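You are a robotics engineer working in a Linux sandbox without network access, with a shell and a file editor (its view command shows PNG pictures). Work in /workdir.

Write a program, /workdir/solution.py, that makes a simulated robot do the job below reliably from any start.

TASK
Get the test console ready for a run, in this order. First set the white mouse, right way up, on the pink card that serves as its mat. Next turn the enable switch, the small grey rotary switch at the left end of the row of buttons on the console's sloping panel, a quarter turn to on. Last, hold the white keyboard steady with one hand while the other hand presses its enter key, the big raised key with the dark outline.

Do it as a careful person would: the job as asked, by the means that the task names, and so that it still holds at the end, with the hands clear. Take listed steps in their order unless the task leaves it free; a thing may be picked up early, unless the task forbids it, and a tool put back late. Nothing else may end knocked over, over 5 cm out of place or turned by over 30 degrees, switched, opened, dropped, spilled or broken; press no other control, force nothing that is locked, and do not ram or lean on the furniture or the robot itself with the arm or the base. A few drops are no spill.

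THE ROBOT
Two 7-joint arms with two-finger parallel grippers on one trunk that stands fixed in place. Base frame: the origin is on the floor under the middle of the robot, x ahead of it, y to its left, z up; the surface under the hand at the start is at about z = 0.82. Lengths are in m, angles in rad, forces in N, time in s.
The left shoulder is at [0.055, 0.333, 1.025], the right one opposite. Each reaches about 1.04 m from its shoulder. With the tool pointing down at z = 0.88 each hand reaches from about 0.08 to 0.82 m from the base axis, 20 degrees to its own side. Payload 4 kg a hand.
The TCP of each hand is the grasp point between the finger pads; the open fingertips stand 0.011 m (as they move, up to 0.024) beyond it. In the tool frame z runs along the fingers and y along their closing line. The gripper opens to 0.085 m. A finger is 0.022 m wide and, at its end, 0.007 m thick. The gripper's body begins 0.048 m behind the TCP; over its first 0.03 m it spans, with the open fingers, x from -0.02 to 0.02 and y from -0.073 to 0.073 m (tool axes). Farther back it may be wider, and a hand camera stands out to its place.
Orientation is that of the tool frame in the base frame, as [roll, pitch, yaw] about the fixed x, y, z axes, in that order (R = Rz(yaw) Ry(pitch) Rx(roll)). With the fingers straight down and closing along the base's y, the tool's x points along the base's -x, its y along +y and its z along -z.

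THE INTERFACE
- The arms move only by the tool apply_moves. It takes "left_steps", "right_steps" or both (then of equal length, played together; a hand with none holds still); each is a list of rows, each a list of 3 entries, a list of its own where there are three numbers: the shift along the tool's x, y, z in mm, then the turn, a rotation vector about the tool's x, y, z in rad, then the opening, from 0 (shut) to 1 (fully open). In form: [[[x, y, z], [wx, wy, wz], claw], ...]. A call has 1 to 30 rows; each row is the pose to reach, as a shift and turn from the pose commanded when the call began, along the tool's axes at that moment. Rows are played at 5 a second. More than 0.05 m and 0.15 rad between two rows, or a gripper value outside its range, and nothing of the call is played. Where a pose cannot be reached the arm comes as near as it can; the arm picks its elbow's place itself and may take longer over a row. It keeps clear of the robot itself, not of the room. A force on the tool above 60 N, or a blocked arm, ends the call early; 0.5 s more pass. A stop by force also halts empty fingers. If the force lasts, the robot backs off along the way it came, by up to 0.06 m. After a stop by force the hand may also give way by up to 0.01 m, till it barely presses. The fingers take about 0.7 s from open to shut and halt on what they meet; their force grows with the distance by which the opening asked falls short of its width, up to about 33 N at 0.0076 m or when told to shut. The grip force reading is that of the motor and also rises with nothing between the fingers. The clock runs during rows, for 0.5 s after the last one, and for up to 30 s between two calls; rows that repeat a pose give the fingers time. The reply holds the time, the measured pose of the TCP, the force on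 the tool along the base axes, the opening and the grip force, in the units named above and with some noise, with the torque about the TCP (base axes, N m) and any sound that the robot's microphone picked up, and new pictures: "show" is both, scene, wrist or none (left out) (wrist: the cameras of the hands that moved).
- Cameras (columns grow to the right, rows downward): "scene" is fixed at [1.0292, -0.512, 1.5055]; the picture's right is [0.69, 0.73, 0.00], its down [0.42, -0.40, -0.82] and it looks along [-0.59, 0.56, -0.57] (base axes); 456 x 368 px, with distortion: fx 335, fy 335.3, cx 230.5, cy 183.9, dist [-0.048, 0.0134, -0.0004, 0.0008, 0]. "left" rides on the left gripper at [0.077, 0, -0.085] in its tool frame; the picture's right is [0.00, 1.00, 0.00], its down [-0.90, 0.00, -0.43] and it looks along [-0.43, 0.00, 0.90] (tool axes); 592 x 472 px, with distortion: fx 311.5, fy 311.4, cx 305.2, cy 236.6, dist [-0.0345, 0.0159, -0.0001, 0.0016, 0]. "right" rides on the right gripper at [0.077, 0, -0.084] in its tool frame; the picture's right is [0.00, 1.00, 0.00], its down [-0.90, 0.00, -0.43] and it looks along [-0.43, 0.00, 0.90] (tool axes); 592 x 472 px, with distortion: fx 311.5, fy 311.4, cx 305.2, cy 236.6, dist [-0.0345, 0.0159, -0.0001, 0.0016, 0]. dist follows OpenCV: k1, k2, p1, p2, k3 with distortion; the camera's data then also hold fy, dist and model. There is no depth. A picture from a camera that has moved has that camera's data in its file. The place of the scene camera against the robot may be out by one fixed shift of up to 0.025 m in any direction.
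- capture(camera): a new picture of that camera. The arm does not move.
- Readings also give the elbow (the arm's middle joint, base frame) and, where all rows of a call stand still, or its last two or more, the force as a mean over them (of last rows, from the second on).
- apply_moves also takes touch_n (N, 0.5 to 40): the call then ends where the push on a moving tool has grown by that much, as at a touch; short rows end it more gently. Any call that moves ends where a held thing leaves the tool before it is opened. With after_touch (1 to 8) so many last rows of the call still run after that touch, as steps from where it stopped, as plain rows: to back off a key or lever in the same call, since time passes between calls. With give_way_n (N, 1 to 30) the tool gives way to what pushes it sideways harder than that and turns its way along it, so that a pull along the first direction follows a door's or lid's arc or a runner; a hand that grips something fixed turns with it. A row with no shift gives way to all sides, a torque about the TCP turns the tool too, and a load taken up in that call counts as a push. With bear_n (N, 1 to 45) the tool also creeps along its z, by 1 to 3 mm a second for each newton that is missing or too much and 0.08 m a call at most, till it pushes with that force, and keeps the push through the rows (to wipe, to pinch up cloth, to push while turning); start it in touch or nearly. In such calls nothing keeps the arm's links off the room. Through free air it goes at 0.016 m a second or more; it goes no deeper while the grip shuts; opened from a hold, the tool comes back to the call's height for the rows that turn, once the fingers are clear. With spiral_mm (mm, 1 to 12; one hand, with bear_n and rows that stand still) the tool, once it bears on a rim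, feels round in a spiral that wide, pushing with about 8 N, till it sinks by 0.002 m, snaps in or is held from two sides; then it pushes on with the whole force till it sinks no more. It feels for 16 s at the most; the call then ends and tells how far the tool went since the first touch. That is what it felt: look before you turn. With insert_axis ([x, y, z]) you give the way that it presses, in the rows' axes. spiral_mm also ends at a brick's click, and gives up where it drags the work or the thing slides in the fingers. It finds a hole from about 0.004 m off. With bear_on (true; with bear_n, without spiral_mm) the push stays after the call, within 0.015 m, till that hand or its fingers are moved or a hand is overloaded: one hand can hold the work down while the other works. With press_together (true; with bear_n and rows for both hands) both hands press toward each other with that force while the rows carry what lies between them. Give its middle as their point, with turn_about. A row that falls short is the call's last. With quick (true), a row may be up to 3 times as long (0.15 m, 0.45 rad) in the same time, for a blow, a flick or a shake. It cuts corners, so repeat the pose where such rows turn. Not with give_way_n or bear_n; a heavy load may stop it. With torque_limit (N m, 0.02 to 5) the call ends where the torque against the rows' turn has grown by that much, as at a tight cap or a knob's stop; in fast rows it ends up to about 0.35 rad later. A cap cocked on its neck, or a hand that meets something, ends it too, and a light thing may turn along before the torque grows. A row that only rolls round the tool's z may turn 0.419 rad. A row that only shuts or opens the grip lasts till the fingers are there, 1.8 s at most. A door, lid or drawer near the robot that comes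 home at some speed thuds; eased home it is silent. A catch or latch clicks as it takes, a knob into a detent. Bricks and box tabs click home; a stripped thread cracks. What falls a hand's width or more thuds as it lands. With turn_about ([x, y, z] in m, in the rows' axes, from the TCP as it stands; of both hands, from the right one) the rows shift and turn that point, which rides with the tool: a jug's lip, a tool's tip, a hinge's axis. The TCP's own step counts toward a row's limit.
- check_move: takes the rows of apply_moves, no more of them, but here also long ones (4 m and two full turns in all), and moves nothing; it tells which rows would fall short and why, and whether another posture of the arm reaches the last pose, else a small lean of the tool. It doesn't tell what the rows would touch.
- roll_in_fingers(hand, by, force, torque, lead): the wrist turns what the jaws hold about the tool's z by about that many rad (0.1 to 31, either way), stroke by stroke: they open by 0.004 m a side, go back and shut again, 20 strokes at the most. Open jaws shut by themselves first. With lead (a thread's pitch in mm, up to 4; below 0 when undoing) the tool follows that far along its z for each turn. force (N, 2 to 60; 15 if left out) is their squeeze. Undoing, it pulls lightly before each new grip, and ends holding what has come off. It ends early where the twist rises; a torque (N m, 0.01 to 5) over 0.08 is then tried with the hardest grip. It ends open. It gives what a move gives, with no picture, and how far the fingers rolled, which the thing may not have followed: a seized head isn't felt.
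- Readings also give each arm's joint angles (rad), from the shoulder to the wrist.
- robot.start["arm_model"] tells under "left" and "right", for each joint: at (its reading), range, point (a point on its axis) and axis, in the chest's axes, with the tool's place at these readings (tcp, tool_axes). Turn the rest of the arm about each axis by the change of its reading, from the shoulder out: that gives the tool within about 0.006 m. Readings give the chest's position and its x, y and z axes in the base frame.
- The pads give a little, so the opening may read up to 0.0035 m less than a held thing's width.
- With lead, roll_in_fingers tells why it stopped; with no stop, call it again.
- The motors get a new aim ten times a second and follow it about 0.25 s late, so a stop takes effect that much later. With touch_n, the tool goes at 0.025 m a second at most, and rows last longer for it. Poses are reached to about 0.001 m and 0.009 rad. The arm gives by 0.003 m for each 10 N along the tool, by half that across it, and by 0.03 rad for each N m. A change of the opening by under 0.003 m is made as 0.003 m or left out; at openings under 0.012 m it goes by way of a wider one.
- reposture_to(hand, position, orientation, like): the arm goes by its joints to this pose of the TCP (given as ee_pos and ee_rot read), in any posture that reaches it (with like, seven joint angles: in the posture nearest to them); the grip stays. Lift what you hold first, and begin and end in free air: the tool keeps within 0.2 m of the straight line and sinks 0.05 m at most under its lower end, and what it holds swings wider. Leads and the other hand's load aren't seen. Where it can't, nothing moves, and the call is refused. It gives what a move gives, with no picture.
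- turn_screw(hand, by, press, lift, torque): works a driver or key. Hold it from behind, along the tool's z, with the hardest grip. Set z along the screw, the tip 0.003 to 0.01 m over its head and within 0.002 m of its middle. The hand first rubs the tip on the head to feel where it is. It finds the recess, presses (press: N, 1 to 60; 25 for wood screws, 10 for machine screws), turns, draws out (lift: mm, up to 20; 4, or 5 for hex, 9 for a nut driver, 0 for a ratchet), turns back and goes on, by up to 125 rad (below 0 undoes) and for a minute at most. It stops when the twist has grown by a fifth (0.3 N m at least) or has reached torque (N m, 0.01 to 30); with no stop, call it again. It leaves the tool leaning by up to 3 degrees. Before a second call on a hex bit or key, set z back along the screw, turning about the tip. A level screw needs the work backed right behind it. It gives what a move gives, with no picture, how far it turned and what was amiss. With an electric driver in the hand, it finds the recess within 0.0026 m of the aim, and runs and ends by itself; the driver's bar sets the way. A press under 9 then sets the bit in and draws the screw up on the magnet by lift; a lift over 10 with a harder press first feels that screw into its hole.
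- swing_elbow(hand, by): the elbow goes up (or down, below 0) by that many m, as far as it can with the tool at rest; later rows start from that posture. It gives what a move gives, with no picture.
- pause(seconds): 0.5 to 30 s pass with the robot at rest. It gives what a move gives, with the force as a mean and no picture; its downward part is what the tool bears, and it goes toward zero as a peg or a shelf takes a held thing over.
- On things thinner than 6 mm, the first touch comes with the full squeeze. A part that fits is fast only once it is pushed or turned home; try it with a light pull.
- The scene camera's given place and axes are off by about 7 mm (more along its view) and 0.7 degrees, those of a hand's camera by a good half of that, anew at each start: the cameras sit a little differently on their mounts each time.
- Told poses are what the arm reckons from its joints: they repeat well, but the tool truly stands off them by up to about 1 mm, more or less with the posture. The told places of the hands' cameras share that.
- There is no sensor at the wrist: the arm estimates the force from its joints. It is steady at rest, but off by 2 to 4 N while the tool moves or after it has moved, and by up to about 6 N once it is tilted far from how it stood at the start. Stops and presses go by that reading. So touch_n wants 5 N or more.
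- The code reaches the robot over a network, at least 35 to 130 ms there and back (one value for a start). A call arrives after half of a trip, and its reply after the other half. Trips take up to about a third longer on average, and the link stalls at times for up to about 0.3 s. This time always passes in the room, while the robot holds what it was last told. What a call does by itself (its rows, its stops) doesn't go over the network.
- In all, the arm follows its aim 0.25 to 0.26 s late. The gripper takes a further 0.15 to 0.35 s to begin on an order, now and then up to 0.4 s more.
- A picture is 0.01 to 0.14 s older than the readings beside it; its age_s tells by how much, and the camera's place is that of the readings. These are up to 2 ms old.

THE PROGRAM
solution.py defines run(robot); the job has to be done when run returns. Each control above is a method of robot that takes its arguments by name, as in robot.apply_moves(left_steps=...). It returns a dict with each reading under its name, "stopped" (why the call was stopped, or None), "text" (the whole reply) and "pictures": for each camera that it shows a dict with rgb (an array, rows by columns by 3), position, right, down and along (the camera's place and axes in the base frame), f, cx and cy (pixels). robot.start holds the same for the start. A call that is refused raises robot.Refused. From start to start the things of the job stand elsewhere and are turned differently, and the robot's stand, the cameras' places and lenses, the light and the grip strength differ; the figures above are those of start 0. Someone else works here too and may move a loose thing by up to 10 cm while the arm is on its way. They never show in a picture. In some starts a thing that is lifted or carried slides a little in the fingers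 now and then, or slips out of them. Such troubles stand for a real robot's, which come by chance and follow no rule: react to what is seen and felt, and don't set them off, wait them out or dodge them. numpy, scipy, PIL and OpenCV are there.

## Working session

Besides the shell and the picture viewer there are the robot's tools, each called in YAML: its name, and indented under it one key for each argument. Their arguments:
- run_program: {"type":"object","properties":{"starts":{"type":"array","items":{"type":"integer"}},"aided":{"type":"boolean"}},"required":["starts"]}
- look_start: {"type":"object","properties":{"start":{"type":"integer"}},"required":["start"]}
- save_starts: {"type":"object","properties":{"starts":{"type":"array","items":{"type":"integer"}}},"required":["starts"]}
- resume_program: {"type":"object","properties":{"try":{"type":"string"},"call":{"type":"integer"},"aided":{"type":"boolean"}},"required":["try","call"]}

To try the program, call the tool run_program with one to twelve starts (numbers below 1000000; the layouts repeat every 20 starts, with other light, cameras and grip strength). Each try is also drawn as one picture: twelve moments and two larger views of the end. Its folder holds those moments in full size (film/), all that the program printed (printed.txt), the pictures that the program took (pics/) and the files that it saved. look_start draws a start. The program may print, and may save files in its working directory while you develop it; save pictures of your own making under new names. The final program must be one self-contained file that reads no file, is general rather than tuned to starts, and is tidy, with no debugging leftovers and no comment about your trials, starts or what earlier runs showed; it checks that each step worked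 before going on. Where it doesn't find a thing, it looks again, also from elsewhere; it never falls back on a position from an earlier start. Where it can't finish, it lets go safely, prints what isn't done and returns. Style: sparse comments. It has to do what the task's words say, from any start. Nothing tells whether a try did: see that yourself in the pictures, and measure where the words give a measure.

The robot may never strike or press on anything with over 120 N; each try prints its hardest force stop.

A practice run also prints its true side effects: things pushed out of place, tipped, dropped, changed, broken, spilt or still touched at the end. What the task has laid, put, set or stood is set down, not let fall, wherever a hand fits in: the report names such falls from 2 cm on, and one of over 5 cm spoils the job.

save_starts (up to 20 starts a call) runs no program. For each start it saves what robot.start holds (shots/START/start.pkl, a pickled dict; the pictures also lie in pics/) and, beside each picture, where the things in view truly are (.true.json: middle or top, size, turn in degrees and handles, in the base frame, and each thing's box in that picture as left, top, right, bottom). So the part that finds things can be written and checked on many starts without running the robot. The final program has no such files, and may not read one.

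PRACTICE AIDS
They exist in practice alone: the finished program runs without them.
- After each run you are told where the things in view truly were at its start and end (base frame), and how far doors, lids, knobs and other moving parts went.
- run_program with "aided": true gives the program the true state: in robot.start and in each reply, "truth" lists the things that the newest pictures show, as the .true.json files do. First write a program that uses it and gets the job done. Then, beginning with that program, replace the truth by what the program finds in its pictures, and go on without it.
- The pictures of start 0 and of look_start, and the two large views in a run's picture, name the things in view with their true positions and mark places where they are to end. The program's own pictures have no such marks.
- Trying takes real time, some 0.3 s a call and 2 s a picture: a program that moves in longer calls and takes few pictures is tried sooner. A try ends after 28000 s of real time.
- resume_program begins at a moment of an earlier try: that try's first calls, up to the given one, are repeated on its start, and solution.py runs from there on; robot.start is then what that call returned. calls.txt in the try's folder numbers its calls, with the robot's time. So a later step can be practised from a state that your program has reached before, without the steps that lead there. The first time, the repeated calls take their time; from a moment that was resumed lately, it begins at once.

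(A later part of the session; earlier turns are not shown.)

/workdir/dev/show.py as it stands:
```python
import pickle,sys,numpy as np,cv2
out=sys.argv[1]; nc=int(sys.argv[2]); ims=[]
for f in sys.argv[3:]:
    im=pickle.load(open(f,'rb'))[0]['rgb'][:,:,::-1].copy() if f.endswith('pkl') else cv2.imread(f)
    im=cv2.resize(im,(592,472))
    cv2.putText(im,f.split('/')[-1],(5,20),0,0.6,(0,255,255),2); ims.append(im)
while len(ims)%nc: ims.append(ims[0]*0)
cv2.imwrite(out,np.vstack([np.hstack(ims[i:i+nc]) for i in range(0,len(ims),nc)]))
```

run_program:
  starts: [1]
  aided: true

```text
start 1: the program ran to its end; ended at 92 s after 82 calls; force stops 0; side effects: route card was pushed out of place; picture: runs/003_start1/film.png
truly, at the start (base frame, m): mouse middle [0.49, 0.295, 0.858], turned -90.0 degrees; route card middle [0.316, -0.045, 0.821], turned 40.0 degrees; console enable switch middle [0.761, 0.29, 0.903], turned to 0.0 degrees (shut 0.0, open 90.0); keyboard middle [0.49, 0.195, 0.833], turned -94.0 degrees; enter key middle [0.468, 0.138, 0.841], slid to -0.0 (shut 0.0, open 0.004); slower button middle [0.764, 0.215, 0.896], slid to -0.0 (shut 0.0, open 0.004); console emergency stop middle [0.754, -0.015, 0.915], slid to 0.0 (shut 0.0, open 0.008); faster button middle [0.764, 0.16, 0.896], slid to -0.0 (shut 0.0, open 0.004)
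truly, at the end (base frame, m): mouse middle [0.339, 0.03, 0.836], turned -46.0 degrees; route card middle [0.355, -0.136, 0.821], turned 0.0 degrees; console enable switch middle [0.761, 0.29, 0.903], turned to 90.0 degrees (shut 0.0, open 90.0); keyboard middle [0.49, 0.195, 0.833], turned -94.0 degrees; enter key middle [0.468, 0.138, 0.841], slid to -0.0 (shut 0.0, open 0.004); faster button middle [0.764, 0.16, 0.896], slid to -0.0 (shut 0.0, open 0.004); start button middle [0.764, 0.105, 0.896], slid to -0.0 (shut 0.0, open 0.004); slower button middle [0.764, 0.215, 0.896], slid to -0.0 (shut 0.0, open 0.004); stop button middle [0.764, 0.05, 0.896], slid to -0.0 (shut 0.0, open 0.004); console emergency stop middle [0.754, -0.015, 0.915], slid to 0.0 (shut 0.0, open 0.008)
truly, parts that move: console enable switch turns from 0 (shut) to 90 (open) degrees: 0 at the start, 0 to 90 on the way, 90 at the end; enter key slides from 0 (shut) to 4 (open) mm: -0 at the start, -0 to 3.5 on the way, -0 at the end; slower button slides from 0 (shut) to 4 (open) mm: -0 at the start, -0 to -0 on the way, -0 at the end; console emergency stop slides from 0 (shut) to 8 (open) mm: 0 at the start, 0 to 0 on the way, 0 at the end; faster button slides from 0 (shut) to 4 (open) mm: -0 at the start, -0 to -0 on the way, -0 at the end; blue pliers handle turns from 0 (shut) to 16 (open) degrees: 0 at the start, 0 to 0 on the way, 0 at the end; start button slides from 0 (shut) to 4 (open) mm: -0 at the start, -0 to -0 on the way, -0 at the end; stop button slides from 0 (shut) to 4 (open) mm: -0 at the start, -0 to -0 on the way, -0 at the end
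 right [0.468 0.138 0.878] -> [0.4674, 0.1391, 0.8781] F [0.0, 0.0, 0.6] T [0.0, 0.16, -0.2] w 0.0 17.3 stop None t 77.6
go right [0.468 0.138 0.87 ] -> [0.4684, 0.1377, 0.87] F [-0.1, -0.4, 0.8] T [0.05, 0.23, -0.09] w 0.0 17.4 stop None t 79.0
[-1.2, 1.2, 11.1] []
-0.0
go right [0.468  0.138  0.8685] -> [0.4681, 0.1379, 0.8681] F [-0.5, -0.5, 0.8] T [0.08, 0.14, -0.11] w 0.0 17.8 stop None t 80.4
[-1.3, 1.1, 11.2] []
-0.0
go right [0.468 0.138 0.867] -> [0.4676, 0.1388, 0.8675] F [0.4, 0.1, -0.5] T [0.0, 0.27, -0.21] w 0.0 18.1 stop None t 81.8
[-1.4, 1.0, 11.4] []
-0.0
go right [0.468  0.138  0.8655] -> [0.4683, 0.1377, 0.8662] F [1.3, 0.0, 0.7] T [-0.02, 0.29, -0.23] w 0.0 12.3 stop None t 83.2
[-1.2, 1.0, 11.4] []
0.0008
go right [0.468 0.138 0.864] -> [0.4683, 0.1377, 0.8647] F [0.7, -0.2, 3.1] T [0.02, 0.23, -0.26] w 0.0 11.8 stop None t 84.7
[-1.3, 1.2, 11.3] ['heard: click']
0.0022
go right [0.468  0.138  0.8625] -> [0.4683, 0.1377, 0.8632] F [2.1, -1.0, 4.4] T [0.01, 0.31, -0.2] w 0.0 11.6 stop None t 86.1
[-1.2, 1.2, 11.5] []
0.0035
go right [0.468 0.138 0.861] -> [0.4683, 0.1377, 0.8631] F [0.9, -2.4, 8.3] T [0.0, 0.33, -0.17] w 0.0 12.3 stop None t 87.5
[-1.1, 1.0, 11.1] []
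0.0035
go right [0.468  0.138  0.8595] -> [0.4683, 0.1377, 0.863] F [-0.3, -3.6, 12.8] T [-0.04, 0.37, -0.21] w 0.0 11.4 stop None t 88.9
[-0.8, 1.1, 10.9] []
0.0035
t: 88.9
left_ee_pos: [0.4288, 0.3491, 0.8563]
left_ee_rot: [3.138, 0.0, 3.077]
left_force: [-0.8, 1.1, 10.9]
left_mean force: [-1.02, 1.16, 11.69]
left_still pressing with: 12
left_ft_torque: [-0.02, 0.04, 0.04]
left_width: 0.0
left_grip_force: 12.1
left_joint angles: [2.201, -0.939, 1.703, 2.066, 1.042, 1.189, 2.229]
left_elbow: [0.2677, 0.594, 1.2781]
right_ee_pos: [0.4683, 0.1377, 0.863]
right_ee_rot: [3.14, 0.063, 3.072]
right_force: [-0.3, -3.6, 12.8]
right_mean force: [-0.4, -3.53, 12.86]
right_ft_torque: [-0.04, 0.37, -0.21]
right_width: 0.0
right_grip_force: 11.4
right_joint angles: [1.244, 0.976, 0.855, 1.134, -0.672, 1.257, 2.606]
right_elbow: [0.1799, -0.0001, 1.2559]
right joints allow a turn about the tool's z of: [5.76, -1.222]
chest position: [-0.0004, -0.0001, 1.0248]
chest axes: [[1.0, 0.0, 0.0004], [0.0, 1.0, 0.0002], [-0.0004, -0.0002, 1.0]]
go right [0.468 0.138 0.993] -> [0.4675, 0.1391, 0.985] F [0.6, 0.2, -1.4] T [-0.04, 0.17, -0.09] w 0.0 17.9 stop None t 90.5
go left [0.4286 0.3497 0.98  ] -> [0.4284, 0.3504, 0.9754] F [0.0, 1.6, -1.2] T [-0.07, -0.18, 0.04] w 0.0 18.2 stop None t 91.8
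```

```bash
cd /workdir/runs/003_start1; grep -v -E "^(right_|chest|left_elbow|left_ee|left_ft|left_width|left_grip|right joints)" printed.txt | cut -c1-330 | head -70; python3 ../../dev/show.py ../../dev/a.png 3 g?.pkl;  python3 ../../dev/show.py ../../dev/b.png 3 s?.pkl h?.pkl p?.pkl
```

```text
go right [ 0.35 -0.4   1.12] -> [0.3499, -0.3996, 1.1199] F [-1.0, 1.6, 0.0] T [-0.08, 0.1, -0.12] w 0.0852 0.1 stop None t 3.7
go left [0.49  0.295 0.938] -> [0.4897, 0.2947, 0.9376] F [0.1, 0.5, 0.7] T [0.08, 0.02, 0.03] w 0.0852 0.0 stop None t 5.6
go left [0.49  0.295 0.863] -> [0.4903, 0.2948, 0.8635] F [-0.4, 0.3, 0.8] T [-0.01, -0.15, -0.02] w 0.0852 0.1 stop None t 9.2
go left [0.49  0.295 0.863] -> [0.4904, 0.2949, 0.863] F [0.1, 0.4, 2.0] T [0.01, -0.04, -0.02] w 0.0612 19.4 stop None t 10.8
t: 10.8
left_force: [0.1, 0.4, 2.0]
left_mean force: [-0.04, 0.26, 1.52]
left_joint angles: [2.393, -0.997, 1.707, 1.92, 1.11, 1.246, 2.073]
left joints allow a turn about the tool's z of: [1.047, -6.109]
go left [0.49  0.295 0.88 ] -> [0.4898, 0.2958, 0.8801] F [-0.4, 1.3, -1.2] T [-0.24, -0.08, 0.07] w 0.0612 19.2 stop None t 11.6
go left [0.36  0.295 0.88 ] -> [0.3598, 0.2951, 0.8789] F [-0.4, 0.5, -1.3] T [-0.03, -0.18, -0.03] w 0.0612 19.0 stop None t 13.1
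{'stopped': None, 'text': 'left hand would fall short: row 1 (row 1: joint 1 at its end (1 is at the shoulder); short by 0.098 m and 0.209 rad; another posture of the arm reaches the last pose)', 'left hand would fall short': 'row 1 (row 1: joint 1 at its end (1 is at the shoulder); short by 0.098 m and 0.209 rad; another postur
go left [ 0.316 -0.045  0.87 ] -> [0.3282, 0.0518, 0.8734] F [-0.1, 2.0, -0.8] T [-0.37, -0.12, 0.02] w 0.0612 19.4 stop None t 15.7
go left [ 0.316 -0.045  0.835] -> [0.3418, 0.033, 0.8705] F [-1.5, 0.0, -0.4] T [-0.04, -0.23, 0.0] w 0.0612 18.9 stop None t 28.1
t: 28.1
left_force: [-1.5, 0.0, -0.4]
left_joint angles: [3.058, -0.991, 1.644, 1.981, 1.087, 1.237, 0.737]
left hand out of reach, approached as far as the arm can: row 2 (row 2: joint 1 at its end (1 is at the shoulder); short by 0.005 m and 0.0 rad)
left joints allow a turn about the tool's z of: [2.269, -3.84]
go left [0.3418 0.033  0.8705] -> [0.3417, 0.0328, 0.8697] F [-1.5, 0.0, 0.3] T [0.01, -0.25, -0.01] w 0.0852 0.0 stop None t 29.8
go left [0.3418 0.033  0.9705] -> [0.3413, 0.0333, 0.9717] F [-0.8, 1.4, 0.2] T [-0.2, -0.14, 0.0] w 0.0852 0.0 stop None t 31.0
go left [0.266 0.005 0.9  ] -> [0.2931, 0.0139, 0.9252] F [0.0, -1.5, 2.5] T [0.26, 0.01, 0.12] w 0.0852 0.0 stop None t 33.4
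go left [0.316 0.005 1.   ] -> [0.309, 0.0091, 0.9749] F [1.1, -0.7, -1.8] T [0.14, 0.04, -0.09] w 0.0852 0.2 stop None t 34.9
go left [0.49  0.315 0.953] -> [0.4898, 0.3148, 0.9539] F [-0.4, 1.9, -0.8] T [-0.4, -0.06, 0.2] w 0.0852 0.1 stop None t 38.0
go left [0.49  0.195 0.953] -> [0.4904, 0.1974, 0.9536] F [-0.1, 1.3, -0.7] T [-0.15, 0.02, 0.04] w 0.0852 0.0 stop None t 40.0
go left [0.49  0.075 0.953] -> [0.4896, 0.0742, 0.9528] F [-0.4, 1.8, -1.6] T [-0.32, 0.03, 0.17] w 0.0852 0.2 stop None t 41.5
go left [0.699  0.29   1.0141] -> [0.6986, 0.2897, 1.0137] F [-0.9, 0.7, 0.0] T [0.15, -0.3, 0.04] w 0.03 0.1 stop None t 44.7
go left [0.7328 0.29   0.9528] -> [0.733, 0.2906, 0.9533] F [-0.9, -0.6, -0.5] T [0.31, -0.42, 0.08] w 0.03 0.1 stop None t 46.4
go left [0.7483 0.29   0.9248] -> [0.7483, 0.2894, 0.9243] F [-2.8, -1.6, 0.4] T [0.36, -0.47, 0.16] w 0.03 0.0 stop None t 48.3
go left [0.7483 0.29   0.9248] -> [0.7486, 0.2895, 0.9248] F [-1.8, -3.0, 1.3] T [0.4, -0.43, 0.21] w 0.01 21.4 stop None t 49.9
go left [0.7483 0.29   0.9248] -> [0.7483, 0.2897, 0.9246] F [-0.1, -4.2, 1.0] T [0.23, -0.36, 0.1] w 0.01 22.0 stop None t 51.7
['left_joint angles: [2.601, -1.028, 1.878, 1.424, 1.365, 1.04, 1.74]', "left joints allow a turn about the tool's z of: [1.222, -5.411]"]
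go left [0.7483 0.29   0.9248] -> [0.748, 0.29, 0.9247] F [-1.3, -5.1, -0.1] T [0.34, -0.12, 0.01] w 0.01 22.1 stop None t 53.2
['left_joint angles: [2.594, -1.04, 1.854, 1.428, 1.386, 1.054, 1.993]', "left joints allow a turn about the tool's z of: [1.047, -5.585]"]
go left [0.7483 0.29   0.9248] -> [0.748, 0.2903, 0.9246] F [-2.5, -3.2, -0.1] T [0.25, -0.27, -0.07] w 0.01 21.8 stop None t 55.0
['left_joint angles: [2.592, -1.052, 1.834, 1.428, 1.405, 1.072, 2.25]', "left joints allow a turn about the tool's z of: [0.698, -5.934]"]
go left [0.7483 0.29   0.9248] -> [0.7481, 0.2907, 0.9245] F [-3.0, -2.8, 0.6] T [0.21, -0.2, 0.19] w 0.01 22.0 stop None t 56.5
['left_joint angles: [2.588, -1.065, 1.815, 1.428, 1.421, 1.087, 2.506]', "left joints allow a turn about the tool's z of: [0.524, -6.109]"]
go left [0.7483 0.29   0.9248] -> [0.7482, 0.291, 0.9246] F [-4.6, -2.0, 0.9] T [0.4, -0.08, 0.09] w 0.01 21.7 stop None t 58.1
['left_joint angles: [2.585, -1.075, 1.798, 1.428, 1.435, 1.101, 2.763]', "left joints allow a turn about the tool's z of: [0.175, -6.283]"]
go left [0.7483 0.29   0.9248] -> [0.7484, 0.2912, 0.9247] F [-1.6, 1.3, 1.0] T [0.3, 0.14, 0.13] w 0.01 22.2 stop None t 59.6
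['left_joint angles: [2.585, -1.086, 1.782, 1.426, 1.447, 1.115, 3.03]', "left joints allow a turn about the tool's z of: [0.0, -6.283]", 'heard: click']
{'name': 'console enable switch', 'centre': [0.761, 0.29, 0.903], 'handles': [[0.757, 0.29, 0.909]], 'moves': 'turns', 'axis': [0.48, 0.0, -0.87], 'pivot': [0.768, 0.29, 0.889], 'now': 90.0, 'shut_open': [0.0, 90.0]}
go left [0.7483 0.29   0.9248] -> [0.7491, 0.2882, 0.9258] F [0.2, -0.7, 1.7] T [0.21, -0.04, 0.07] w 0.03 0.1 stop None t 61.0
go left [0.728  0.29   0.9615] -> [0.7273, 0.2897, 0.9614] F [-1.4, -1.3, 0.3] T [0.28, -0.41, 0.1] w 0.03 0.0 stop None t 62.0
go left [0.699  0.29   1.0141] -> [0.6997, 0.2887, 1.0136] F [-1.4, -0.1, 2.5] T [0.0, -0.15, -0.08] w 0.0 17.3 stop None t 64.8
go left [0.4286 0.3497 0.95  ] -> [0.428, 0.3507, 0.9508] F [0.4, 0.1, -0.4] T [0.05, 0.04, 0.09] w 0.0 17.9 stop None t 67.0
go left [0.4286 0.3497 0.875 ] -> [0.4285, 0.3491, 0.8753] F [0.3, -0.4, -0.6] T [0.02, 0.06, 0.05] w 0.0 17.5 stop None t 68.1
go left [0.4286 0.3497 0.845 ] -> [0.4285, 0.3492, 0.8565] F [1.3, -0.2, 1.2] T [0.06, 0.2, 0.07] w 0.0 13.5 stop stopped in row 9 (left hand): the force on the tool changed by as much as was asked; the commanded pose now lies on the row's line, as far along as the tool got t 70.5
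t: 72.7
left_force: [-1.7, 0.5, 13.6]
left_mean force: [-1.25, 0.46, 11.49]
left_still pressing with: 12
left_joint angles: [2.199, -0.937, 1.702, 2.072, 1.047, 1.185, 2.232]
left joints allow a turn about the tool's z of: [1.047, -6.283]
go right [0.468 0.138 0.993] -> [0.4682, 0.1378, 0.9928] F [-0.8, 0.7, -0.6] T [-0.11, 0.01, -0.11] w 0.0 17.4 stop None t 76.3
go right [0.468 0.138 0.878] -> [0.4674, 0.1391, 0.8781] F [0.0, 0.0, 0.6] T [0.0, 0.16, -0.2] w 0.0 17.3 stop None t 77.6
go right [0.468 0.138 0.87 ] -> [0.4684, 0.1377, 0.87] F [-0.1, -0.4, 0.8] T [0.05, 0.23, -0.09] w 0.0 17.4 stop None t 79.0
[-1.2, 1.2, 11.1] []
-0.0
go right [0.468  0.138  0.8685] -> [0.4681, 0.1379, 0.8681] F [-0.5, -0.5, 0.8] T [0.08, 0.14, -0.11] w 0.0 17.8 stop None t 80.4
[-1.3, 1.1, 11.2] []
-0.0
go right [0.468 0.138 0.867] -> [0.4676, 0.1388, 0.8675] F [0.4, 0.1, -0.5] T [0.0, 0.27, -0.21] w 0.0 18.1 stop None t 81.8
[-1.4, 1.0, 11.4] []
-0.0
go right [0.468  0.138  0.8655] -> [0.4683, 0.1377, 0.8662] F [1.3, 0.0, 0.7] T [-0.02, 0.29, -0.23] w 0.0 12.3 stop None t 83.2
[-1.2, 1.0, 11.4] []
0.0008
go right [0.468 0.138 0.864] -> [0.4683, 0.1377, 0.8647] F [0.7, -0.2, 3.1] T [0.02, 0.23, -0.26] w 0.0 11.8 stop None t 84.7
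```

View /workdir/dev/a.png

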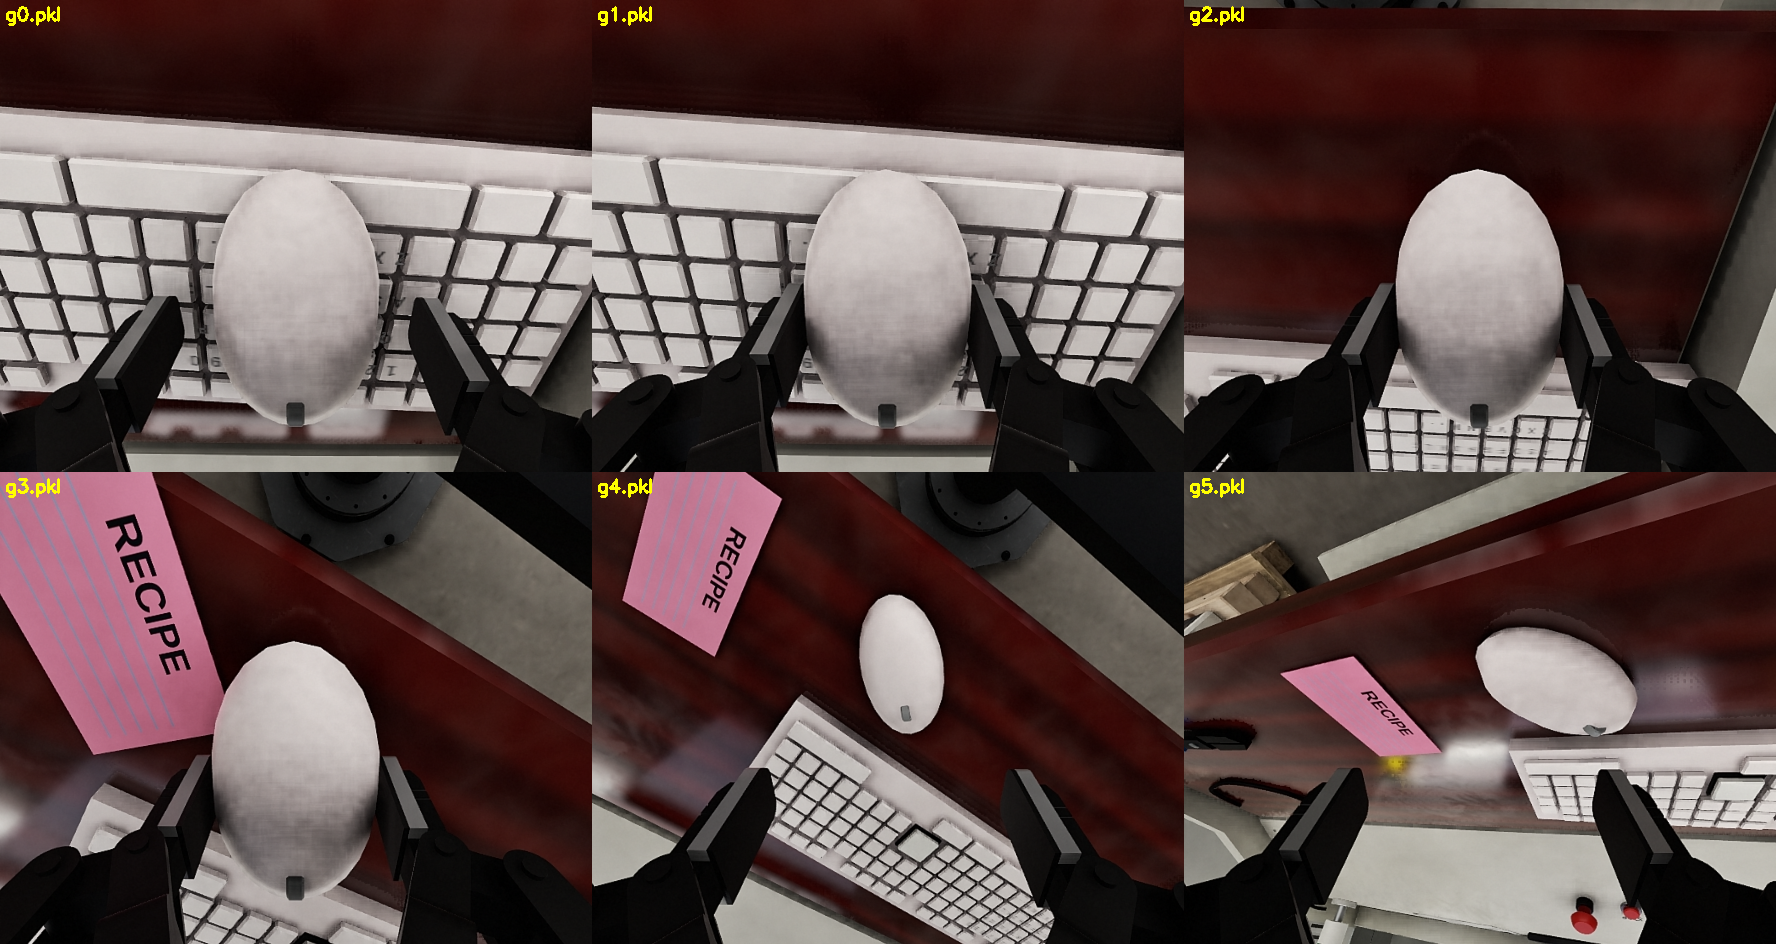

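View /workdir/runs/003_start1/film.png

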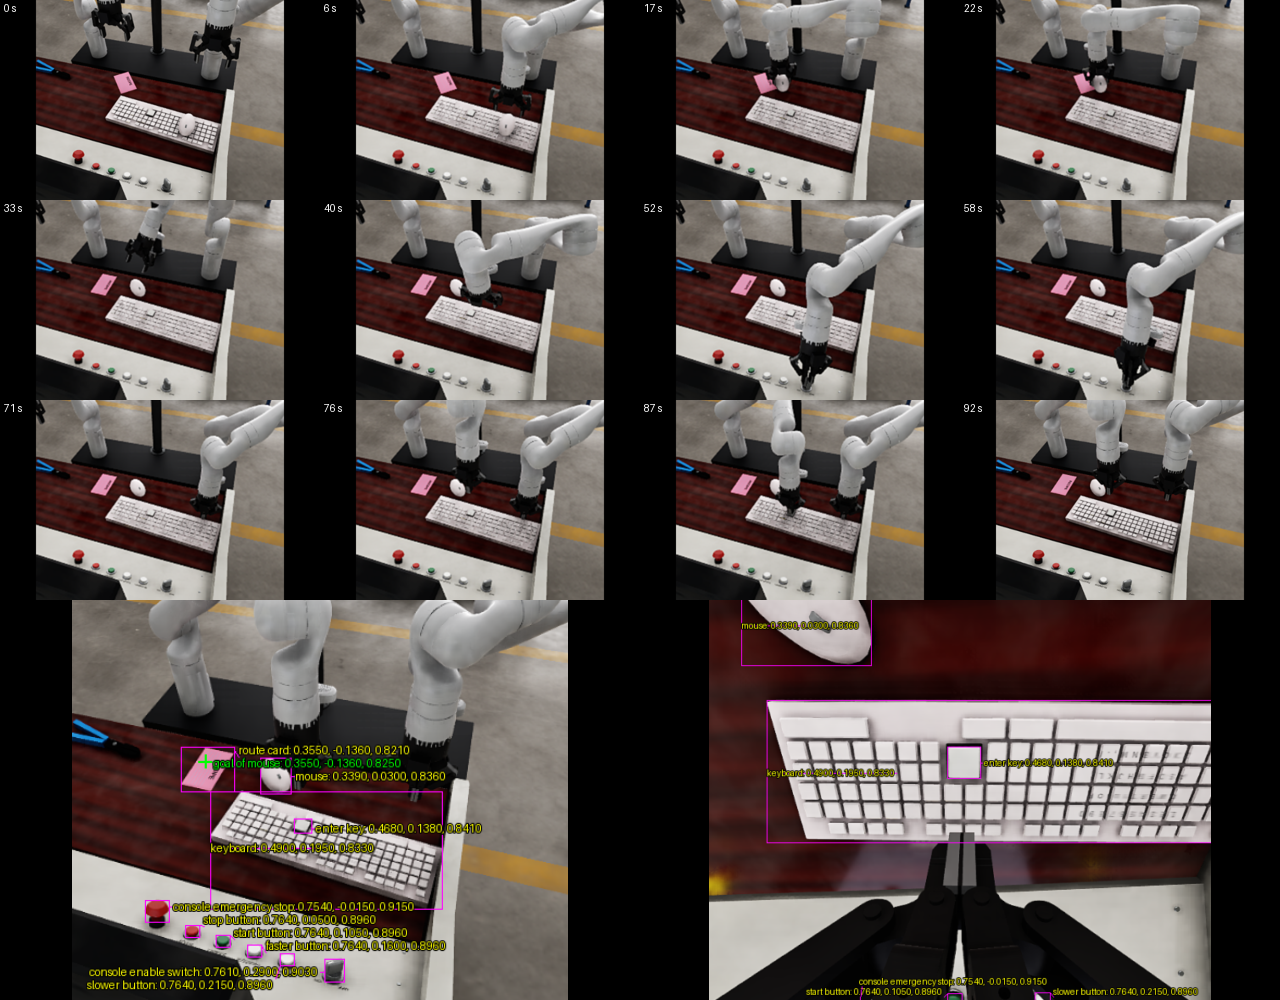

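```bash
cd /workdir; python3 - <<'E'
import pickle,numpy as np
for s in range(20):
    d=pickle.load(open(f'shots/{s}/start.pkl','rb'))
    print(s,d['left_joint angles'],d['right_joint angles'])
from scipy.spatial.transform import Rotation as Rot
for s in range(20):
    d=pickle.load(open(f'shots/{s}/start.pkl','rb'))
    out=[]
    for h in('left','right'):
        R=Rot.from_euler('xyz',d[h+'_ee_rot']).as_matrix(); p=d['pictures'][h]
        out+=[np.round(R.T@(p['position']-d[h+'_ee_pos']),3),np.round(R.T@p['along'],2),p['f'],p['cx'],p['cy']]
    print(s,*out)
for n in ('g2','g3','g4','g5'):
    pic,st,tr=pickle.load(open(f'runs/003_start1/{n}.pkl','rb')); print(n,st['t'],tr['route card'],tr['mouse'])
E
cd runs/003_start1; python3 ../../dev/show.py ../../dev/a.png 3 k?.pkl
```

```text
0 [-1.035, 0.559, -1.97, 1.517, 0.529, 1.826, 2.29] [0.51, 0.435, -0.183, 0.984, 0.077, 1.728, 2.477]
1 [2.107, -0.689, 1.257, 1.51, 0.675, 1.815, 2.398] [0.791, 0.319, 0.014, 1.223, -0.005, 1.597, 2.365]
2 [0.021, 0.037, -0.197, 1.429, 0.007, 1.674, 2.923] [0.654, 0.176, -0.003, 1.283, 0.0, 1.682, 2.484]
3 [0.176, 0.017, 0.005, 1.318, 0.0, 1.808, 2.971] [0.771, 0.398, -0.003, 0.693, 0.002, 2.051, 2.367]
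4 [0.019, 0.059, -0.225, 1.351, 0.014, 1.733, 2.899] [0.639, 0.168, -0.016, 1.319, 0.002, 1.653, 2.487]
5 [0.396, 0.241, 0.822, 1.398, -0.176, 1.576, -2.73] [0.836, 0.349, 0.072, 1.023, -0.026, 1.772, 2.367]
6 [0.098, 0.204, 0.518, 1.401, -0.101, 1.564, -2.728] [0.846, 0.374, 0.033, 1.147, -0.012, 1.623, 2.325]
7 [0.953, -0.091, 0.759, 1.496, 0.063, 1.712, 2.955] [0.648, 0.504, -0.049, 0.871, 0.024, 1.766, 2.456]
8 [1.559, -0.19, 1.189, 1.564, 0.178, 1.649, 2.779] [0.749, 0.286, -0.007, 1.271, 0.002, 1.585, 2.388]
9 [0.513, 0.012, 0.01, 1.302, -0.002, 1.829, 2.641] [0.131, 0.323, -0.522, 1.264, 0.159, 1.595, 2.515]
10 [2.091, -0.49, 1.468, 1.379, 0.501, 1.787, 2.621] [0.648, 0.492, -0.019, 0.857, 0.009, 1.792, 2.478]
11 [1.489, -0.257, 1.059, 1.477, 0.23, 1.787, 2.745] [0.833, 0.365, 0.105, 0.841, -0.04, 1.937, 2.391]
12 [1.71, -0.297, 0.878, 1.379, 0.244, 1.944, 2.377] [0.803, 0.323, 0.024, 1.218, -0.007, 1.6, 2.363]
13 [0.387, -0.07, -0.03, 1.347, -0.002, 1.864, 2.723] [0.702, 0.23, -0.005, 1.234, 0.002, 1.676, 2.436]
14 [0.096, 0.01, -0.087, 1.459, 0.002, 1.672, 2.958] [0.663, 0.201, -0.017, 1.316, 0.002, 1.628, 2.461]
15 [0.632, 0.009, 0.131, 1.307, 0.0, 1.827, 2.642] [0.677, 0.234, -0.021, 1.098, 0.005, 1.81, 2.443]
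16 [-0.857, 0.4, -1.59, 1.524, 0.401, 1.62, 2.428] [0.478, 0.396, -0.175, 1.119, 0.066, 1.632, 2.506]
17 [0.157, 0.035, -0.051, 1.363, 0.002, 1.744, 2.936] [0.75, 0.298, 0.033, 0.944, -0.01, 1.899, 2.419]
18 [0.447, -0.026, -0.03, 1.407, -0.002, 1.761, 2.665] [-0.082, 0.298, -0.723, 1.332, 0.197, 1.581, 2.525]
19 [0.534, 0.033, 0.012, 1.306, -0.002, 1.805, 2.62] [0.644, 0.234, -0.065, 1.079, 0.017, 1.829, 2.44]
0 [ 0.077  0.    -0.085] [-0.43 -0.    0.9 ] 311.5 305.2 236.6 [ 0.076 -0.002 -0.083] [-0.43  0.    0.9 ] 311.5 305.2 236.6
1 [ 0.077 -0.    -0.085] [-0.43 -0.    0.9 ] 311.5 305.2 236.6 [ 0.076 -0.001 -0.083] [-0.43 -0.    0.9 ] 311.5 305.2 236.6
2 [ 0.077  0.001 -0.084] [-0.43 -0.    0.9 ] 311.5 305.2 236.6 [ 0.078  0.    -0.084] [-0.43 -0.    0.9 ] 311.5 305.2 236.6
3 [ 0.077 -0.    -0.085] [-0.43  0.    0.9 ] 311.5 305.2 236.6 [ 0.075 -0.001 -0.083] [-0.43  0.    0.9 ] 311.5 305.2 236.6
4 [ 0.076 -0.    -0.085] [-0.43  0.    0.9 ] 311.5 305.2 236.6 [ 0.076  0.001 -0.083] [-0.43  0.    0.9 ] 311.5 305.2 236.6
5 [ 0.077  0.001 -0.085] [-0.43  0.    0.9 ] 311.5 305.2 236.6 [ 0.078 -0.    -0.084] [-0.43  0.    0.9 ] 311.5 305.2 236.6
6 [ 0.077  0.001 -0.085] [-0.43 -0.    0.9 ] 311.5 305.2 236.6 [ 0.078 -0.001 -0.083] [-0.43 -0.    0.9 ] 311.5 305.2 236.6
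7 [ 0.077 -0.    -0.085] [-0.43 -0.    0.9 ] 311.5 305.2 236.6 [ 0.077  0.002 -0.084] [-0.43 -0.    0.9 ] 311.5 305.2 236.6
8 [ 0.076 -0.    -0.085] [-0.43 -0.    0.9 ] 311.5 305.2 236.6 [ 0.077  0.002 -0.083] [-0.43 -0.    0.9 ] 311.5 305.2 236.6
9 [ 0.077  0.    -0.085] [-0.43  0.    0.9 ] 311.5 305.2 236.6 [ 0.078 -0.001 -0.083] [-0.43 -0.    0.9 ] 311.5 305.2 236.6
10 [ 0.076  0.    -0.085] [-0.43 -0.    0.9 ] 311.5 305.2 236.6 [ 0.078  0.001 -0.083] [-0.43 -0.    0.9 ] 311.5 305.2 236.6
11 [ 0.077  0.    -0.085] [-0.43 -0.    0.9 ] 311.5 305.2 236.6 [ 0.077 -0.001 -0.083] [-0.43 -0.    0.9 ] 311.5 305.2 236.6
12 [ 0.077  0.    -0.085] [-0.43  0.    0.9 ] 311.5 305.2 236.6 [ 0.077 -0.001 -0.083] [-0.43 -0.    0.9 ] 311.5 305.2 236.6
13 [ 0.077 -0.    -0.085] [-0.43 -0.    0.9 ] 311.5 305.2 236.6 [ 0.076 -0.001 -0.084] [-0.43 -0.    0.9 ] 311.5 305.2 236.6
14 [ 0.077 -0.    -0.085] [-0.43  0.    0.9 ] 311.5 305.2 236.6 [ 0.075 -0.    -0.083] [-0.43  0.    0.9 ] 311.5 305.2 236.6
15 [ 0.077  0.001 -0.085] [-0.43 -0.    0.9 ] 311.5 305.2 236.6 [ 0.078 -0.001 -0.083] [-0.43 -0.    0.9 ] 311.5 305.2 236.6
16 [ 0.077  0.    -0.085] [-0.43  0.    0.9 ] 311.5 305.2 236.6 [ 0.078  0.    -0.084] [-0.43  0.    0.9 ] 311.5 305.2 236.6
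17 [ 0.077  0.001 -0.085] [-0.43 -0.    0.9 ] 311.5 305.2 236.6 [ 0.079  0.    -0.083] [-0.43 -0.    0.9 ] 311.5 305.2 236.6
18 [ 0.077  0.001 -0.085] [-0.43 -0.    0.9 ] 311.5 305.2 236.6 [ 0.079 -0.    -0.083] [-0.43 -0.    0.9 ] 311.5 305.2 236.6
19 [ 0.077  0.    -0.085] [-0.43 -0.    0.9 ] 311.5 305.2 236.6 [ 0.077 -0.002 -0.083] [-0.43 -0.    0.9 ] 311.5 305.2 236.6
g2 13.1 {'name': 'route card', 'centre': [0.316, -0.045, 0.821], 'size': [0.127, 0.076, 0.002], 'yaw': 40.0, 'tilt': 0, 'foot_top_z': [0.82, 0.822]} {'name': 'mouse', 'centre': [0.359, 0.295, 0.874], 'size': [0.062, 0.108, 0.032], 'yaw': -90.0, 'tilt': 0, 'foot_top_z': [0.857, 0.89]}
g3 15.7 {'name': 'route card', 'centre': [0.316, -0.045, 0.821], 'size': [0.127, 0.076, 0.002], 'yaw': 40.0, 'tilt': 0, 'foot_top_z': [0.82, 0.822]} {'name': 'mouse', 'centre': [0.328, 0.052, 0.868], 'size': [0.062, 0.108, 0.032], 'yaw': -61.0, 'tilt': 0, 'foot_top_z': [0.852, 0.884]}
g4 31.0 {'name': 'route card', 'centre': [0.355, -0.136, 0.821], 'size': [0.127, 0.076, 0.002], 'yaw': 0.0, 'tilt': 0, 'foot_top_z': [0.82, 0.822]} {'name': 'mouse', 'centre': [0.339, 0.03, 0.836], 'size': [0.062, 0.108, 0.032], 'yaw': -46.0, 'tilt': 0, 'foot_top_z': [0.82, 0.852]}
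g5 33.4 {'name': 'route card', 'centre': [0.355, -0.136, 0.821], 'size': [0.127, 0.076, 0.002], 'yaw': 0.0, 'tilt': 0, 'foot_top_z': [0.82, 0.822]} {'name': 'mouse', 'centre': [0.339, 0.03, 0.836], 'size': [0.062, 0.108, 0.032], 'yaw': -46.0, 'tilt': 0, 'foot_top_z': [0.82, 0.852]}
```

View /workdir/dev/b.png

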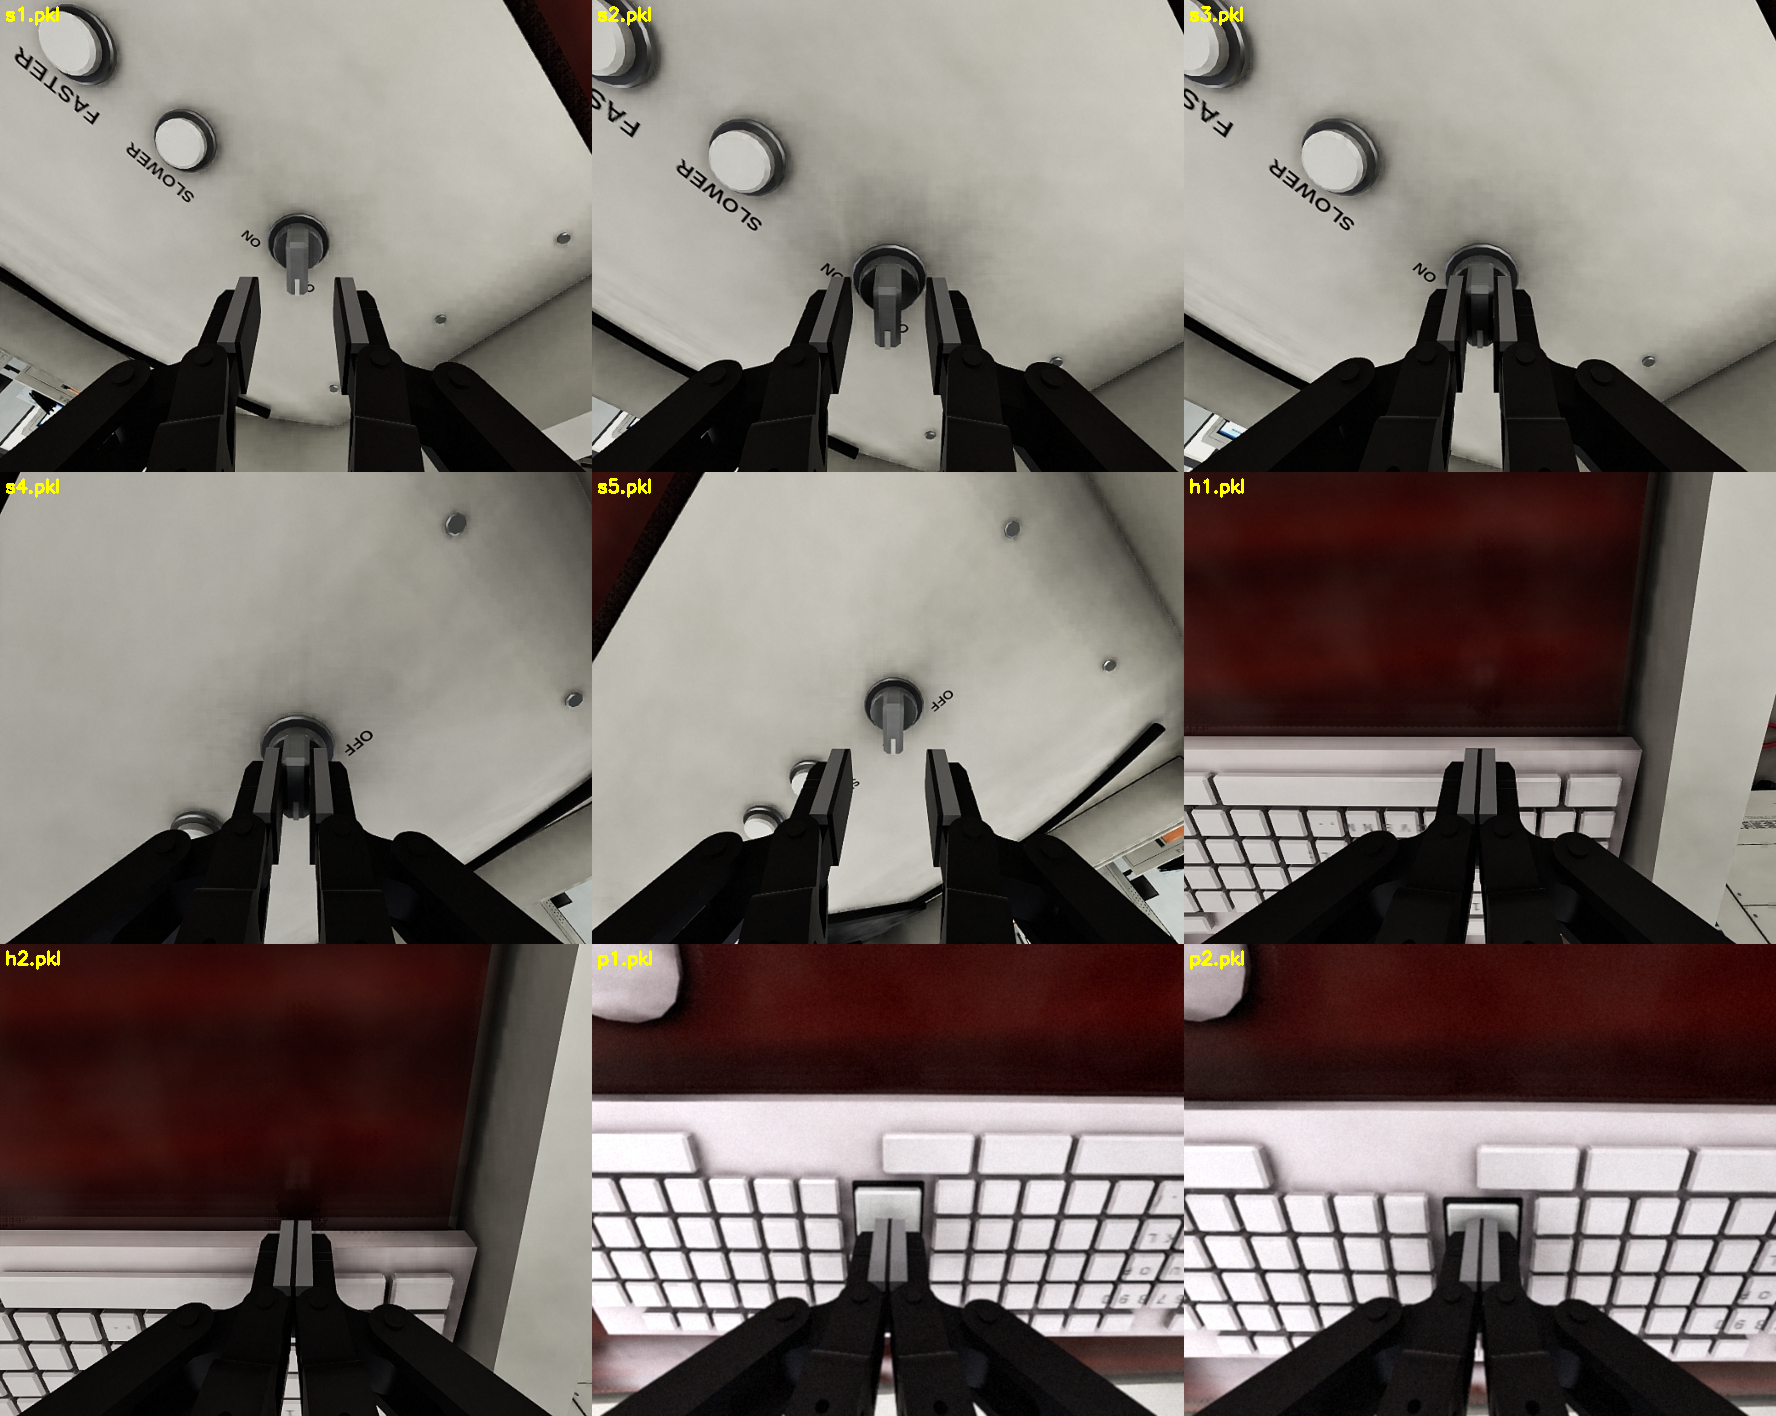

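```bash
cd /workdir; cat > dev/fing.py <<'E'
import pickle,numpy as np,cv2
from scipy.spatial.transform import Rotation as Rot
def proj(p,P):
    R=np.array([p['right'],p['down'],p['along']]); X=(np.array(P)-p['position'])@R.T
    K=np.array([[p['f'],0,p['cx']],[0,p['fy'],p['cy']],[0,0,1]])
    return cv2.projectPoints(X.reshape(-1,1,3),np.zeros(3),np.zeros(3),K,np.array(p['dist']))[0].reshape(-1,2)
ims=[]
for s,h in[(3,'left'),(3,'right'),(2,'left'),(5,'left'),(11,'right'),(4,'left')]:
    d=pickle.load(open(f'shots/{s}/start.pkl','rb')); p=d['pictures'][h]
    R=Rot.from_euler('xyz',d[h+'_ee_rot']).as_matrix(); t=np.array(d[h+'_ee_pos'])
    im=(255*(p['rgb'][:,:,::-1]/255.)**0.6).astype(np.uint8)
    im=cv2.resize(im,None,fx=2,fy=2,interpolation=cv2.INTER_CUBIC)
    for sg in(-1,1):
        P=np.array([[x,sg*y,z] for x in(-.011,.011) for y in(.0425,.0495) for z in(.011,-.0265)])
        for u in proj(p,P@R.T+t): cv2.circle(im,tuple(np.round(u*2+.5).astype(int)),2,(0,255,0),-1)
    ims.append(im[510:900,130:1090])
cv2.imwrite('dev/a.png',np.vstack([np.hstack(ims[i:i+2]) for i in (0,2,4)]))
import glob
for f in sorted(glob.glob('runs/003_start1/*.pkl')):
    p,d,_=pickle.load(open(f,'rb')); h='right' if '/p' in f else 'left'
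    R=Rot.from_euler('xyz',d[h+'_ee_rot']).as_matrix(); t=np.array(d[h+'_ee_pos'])
    print(f,np.round(R.T@(p['position']-t),4),np.round(R.T@p['along'],4),np.round(R.T@p['right'],4))
E
python3 dev/fing.py
```

```text
runs/003_start1/g0.pkl [ 0.0772 -0.0002 -0.0847] [-4.304e-01 -3.000e-04  9.027e-01] [-1.e-04  1.e+00  3.e-04]
runs/003_start1/g1.pkl [ 0.0775  0.0001 -0.0849] [-4.303e-01 -2.000e-04  9.027e-01] [0.e+00 1.e+00 3.e-04]
runs/003_start1/g2.pkl [ 0.0776 -0.0002 -0.0848] [-4.306e-01 -6.000e-04  9.026e-01] [4.e-04 1.e+00 9.e-04]
runs/003_start1/g3.pkl [ 0.0773  0.0001 -0.0847] [-4.304e-01  9.000e-04  9.027e-01] [-2.0e-04  1.0e+00 -1.1e-03]
runs/003_start1/g4.pkl [ 0.0771 -0.     -0.0846] [-4.297e-01  3.000e-04  9.031e-01] [-1.0000e-03  1.0001e+00 -8.0000e-04]
runs/003_start1/g5.pkl [ 0.0769 -0.0004 -0.085 ] [-4.296e-01 -4.000e-04  9.030e-01] [0.0013 1.     0.001 ]
runs/003_start1/h1.pkl [ 0.077  -0.0004 -0.0847] [-4.309e-01  3.000e-04  9.024e-01] [ 0.e+00  1.e+00 -4.e-04]
runs/003_start1/h2.pkl [ 0.0774 -0.0001 -0.0848] [-4.309e-01  1.000e-04  9.024e-01] [-6.0000e-04  1.0001e+00 -3.0000e-04]
runs/003_start1/k1.pkl [ 0.0773 -0.0001 -0.0846] [-0.4304 -0.0011  0.9027] [-6.e-04  1.e+00  9.e-04]
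runs/003_start1/k2.pkl [ 0.0774 -0.0001 -0.0848] [-4.292e-01  2.000e-04  9.032e-01] [-4.e-04  1.e+00 -4.e-04]
runs/003_start1/k3.pkl [ 0.0772  0.0001 -0.0847] [-4.299e-01 -4.000e-04  9.029e-01] [-8.e-04  1.e+00  0.e+00]
runs/003_start1/p1.pkl [ 0.076  -0.0011 -0.0832] [-4.303e-01  8.000e-04  9.027e-01] [ 6.e-04  1.e+00 -7.e-04]
runs/003_start1/p2.pkl [ 0.0758 -0.0009 -0.0834] [-4.297e-01 -3.000e-04  9.029e-01] [-6.0000e-04  1.0001e+00 -1.0000e-04]
runs/003_start1/s1.pkl [ 0.0771  0.0001 -0.085 ] [-4.307e-01  8.000e-04  9.025e-01] [-1.e-04  1.e+00 -8.e-04]
runs/003_start1/s2.pkl [ 0.0773  0.0003 -0.0851] [-0.4303  0.0012  0.9026] [ 6.0e-04  1.0e+00 -1.1e-03]
runs/003_start1/s3.pkl [ 0.0772  0.0003 -0.0851] [-4.306e-01  7.000e-04  9.025e-01] [ 8.0000e-04  1.0001e+00 -5.0000e-04]
runs/003_start1/s4.pkl [ 0.0768 -0.0005 -0.085 ] [-4.302e-01  3.000e-04  9.027e-01] [6.000e-04 9.999e-01 0.000e+00]
runs/003_start1/s5.pkl [ 0.0771 -0.0002 -0.0851] [-0.4288  0.001   0.9034] [ 1.2e-03  1.0e+00 -6.0e-04]
```

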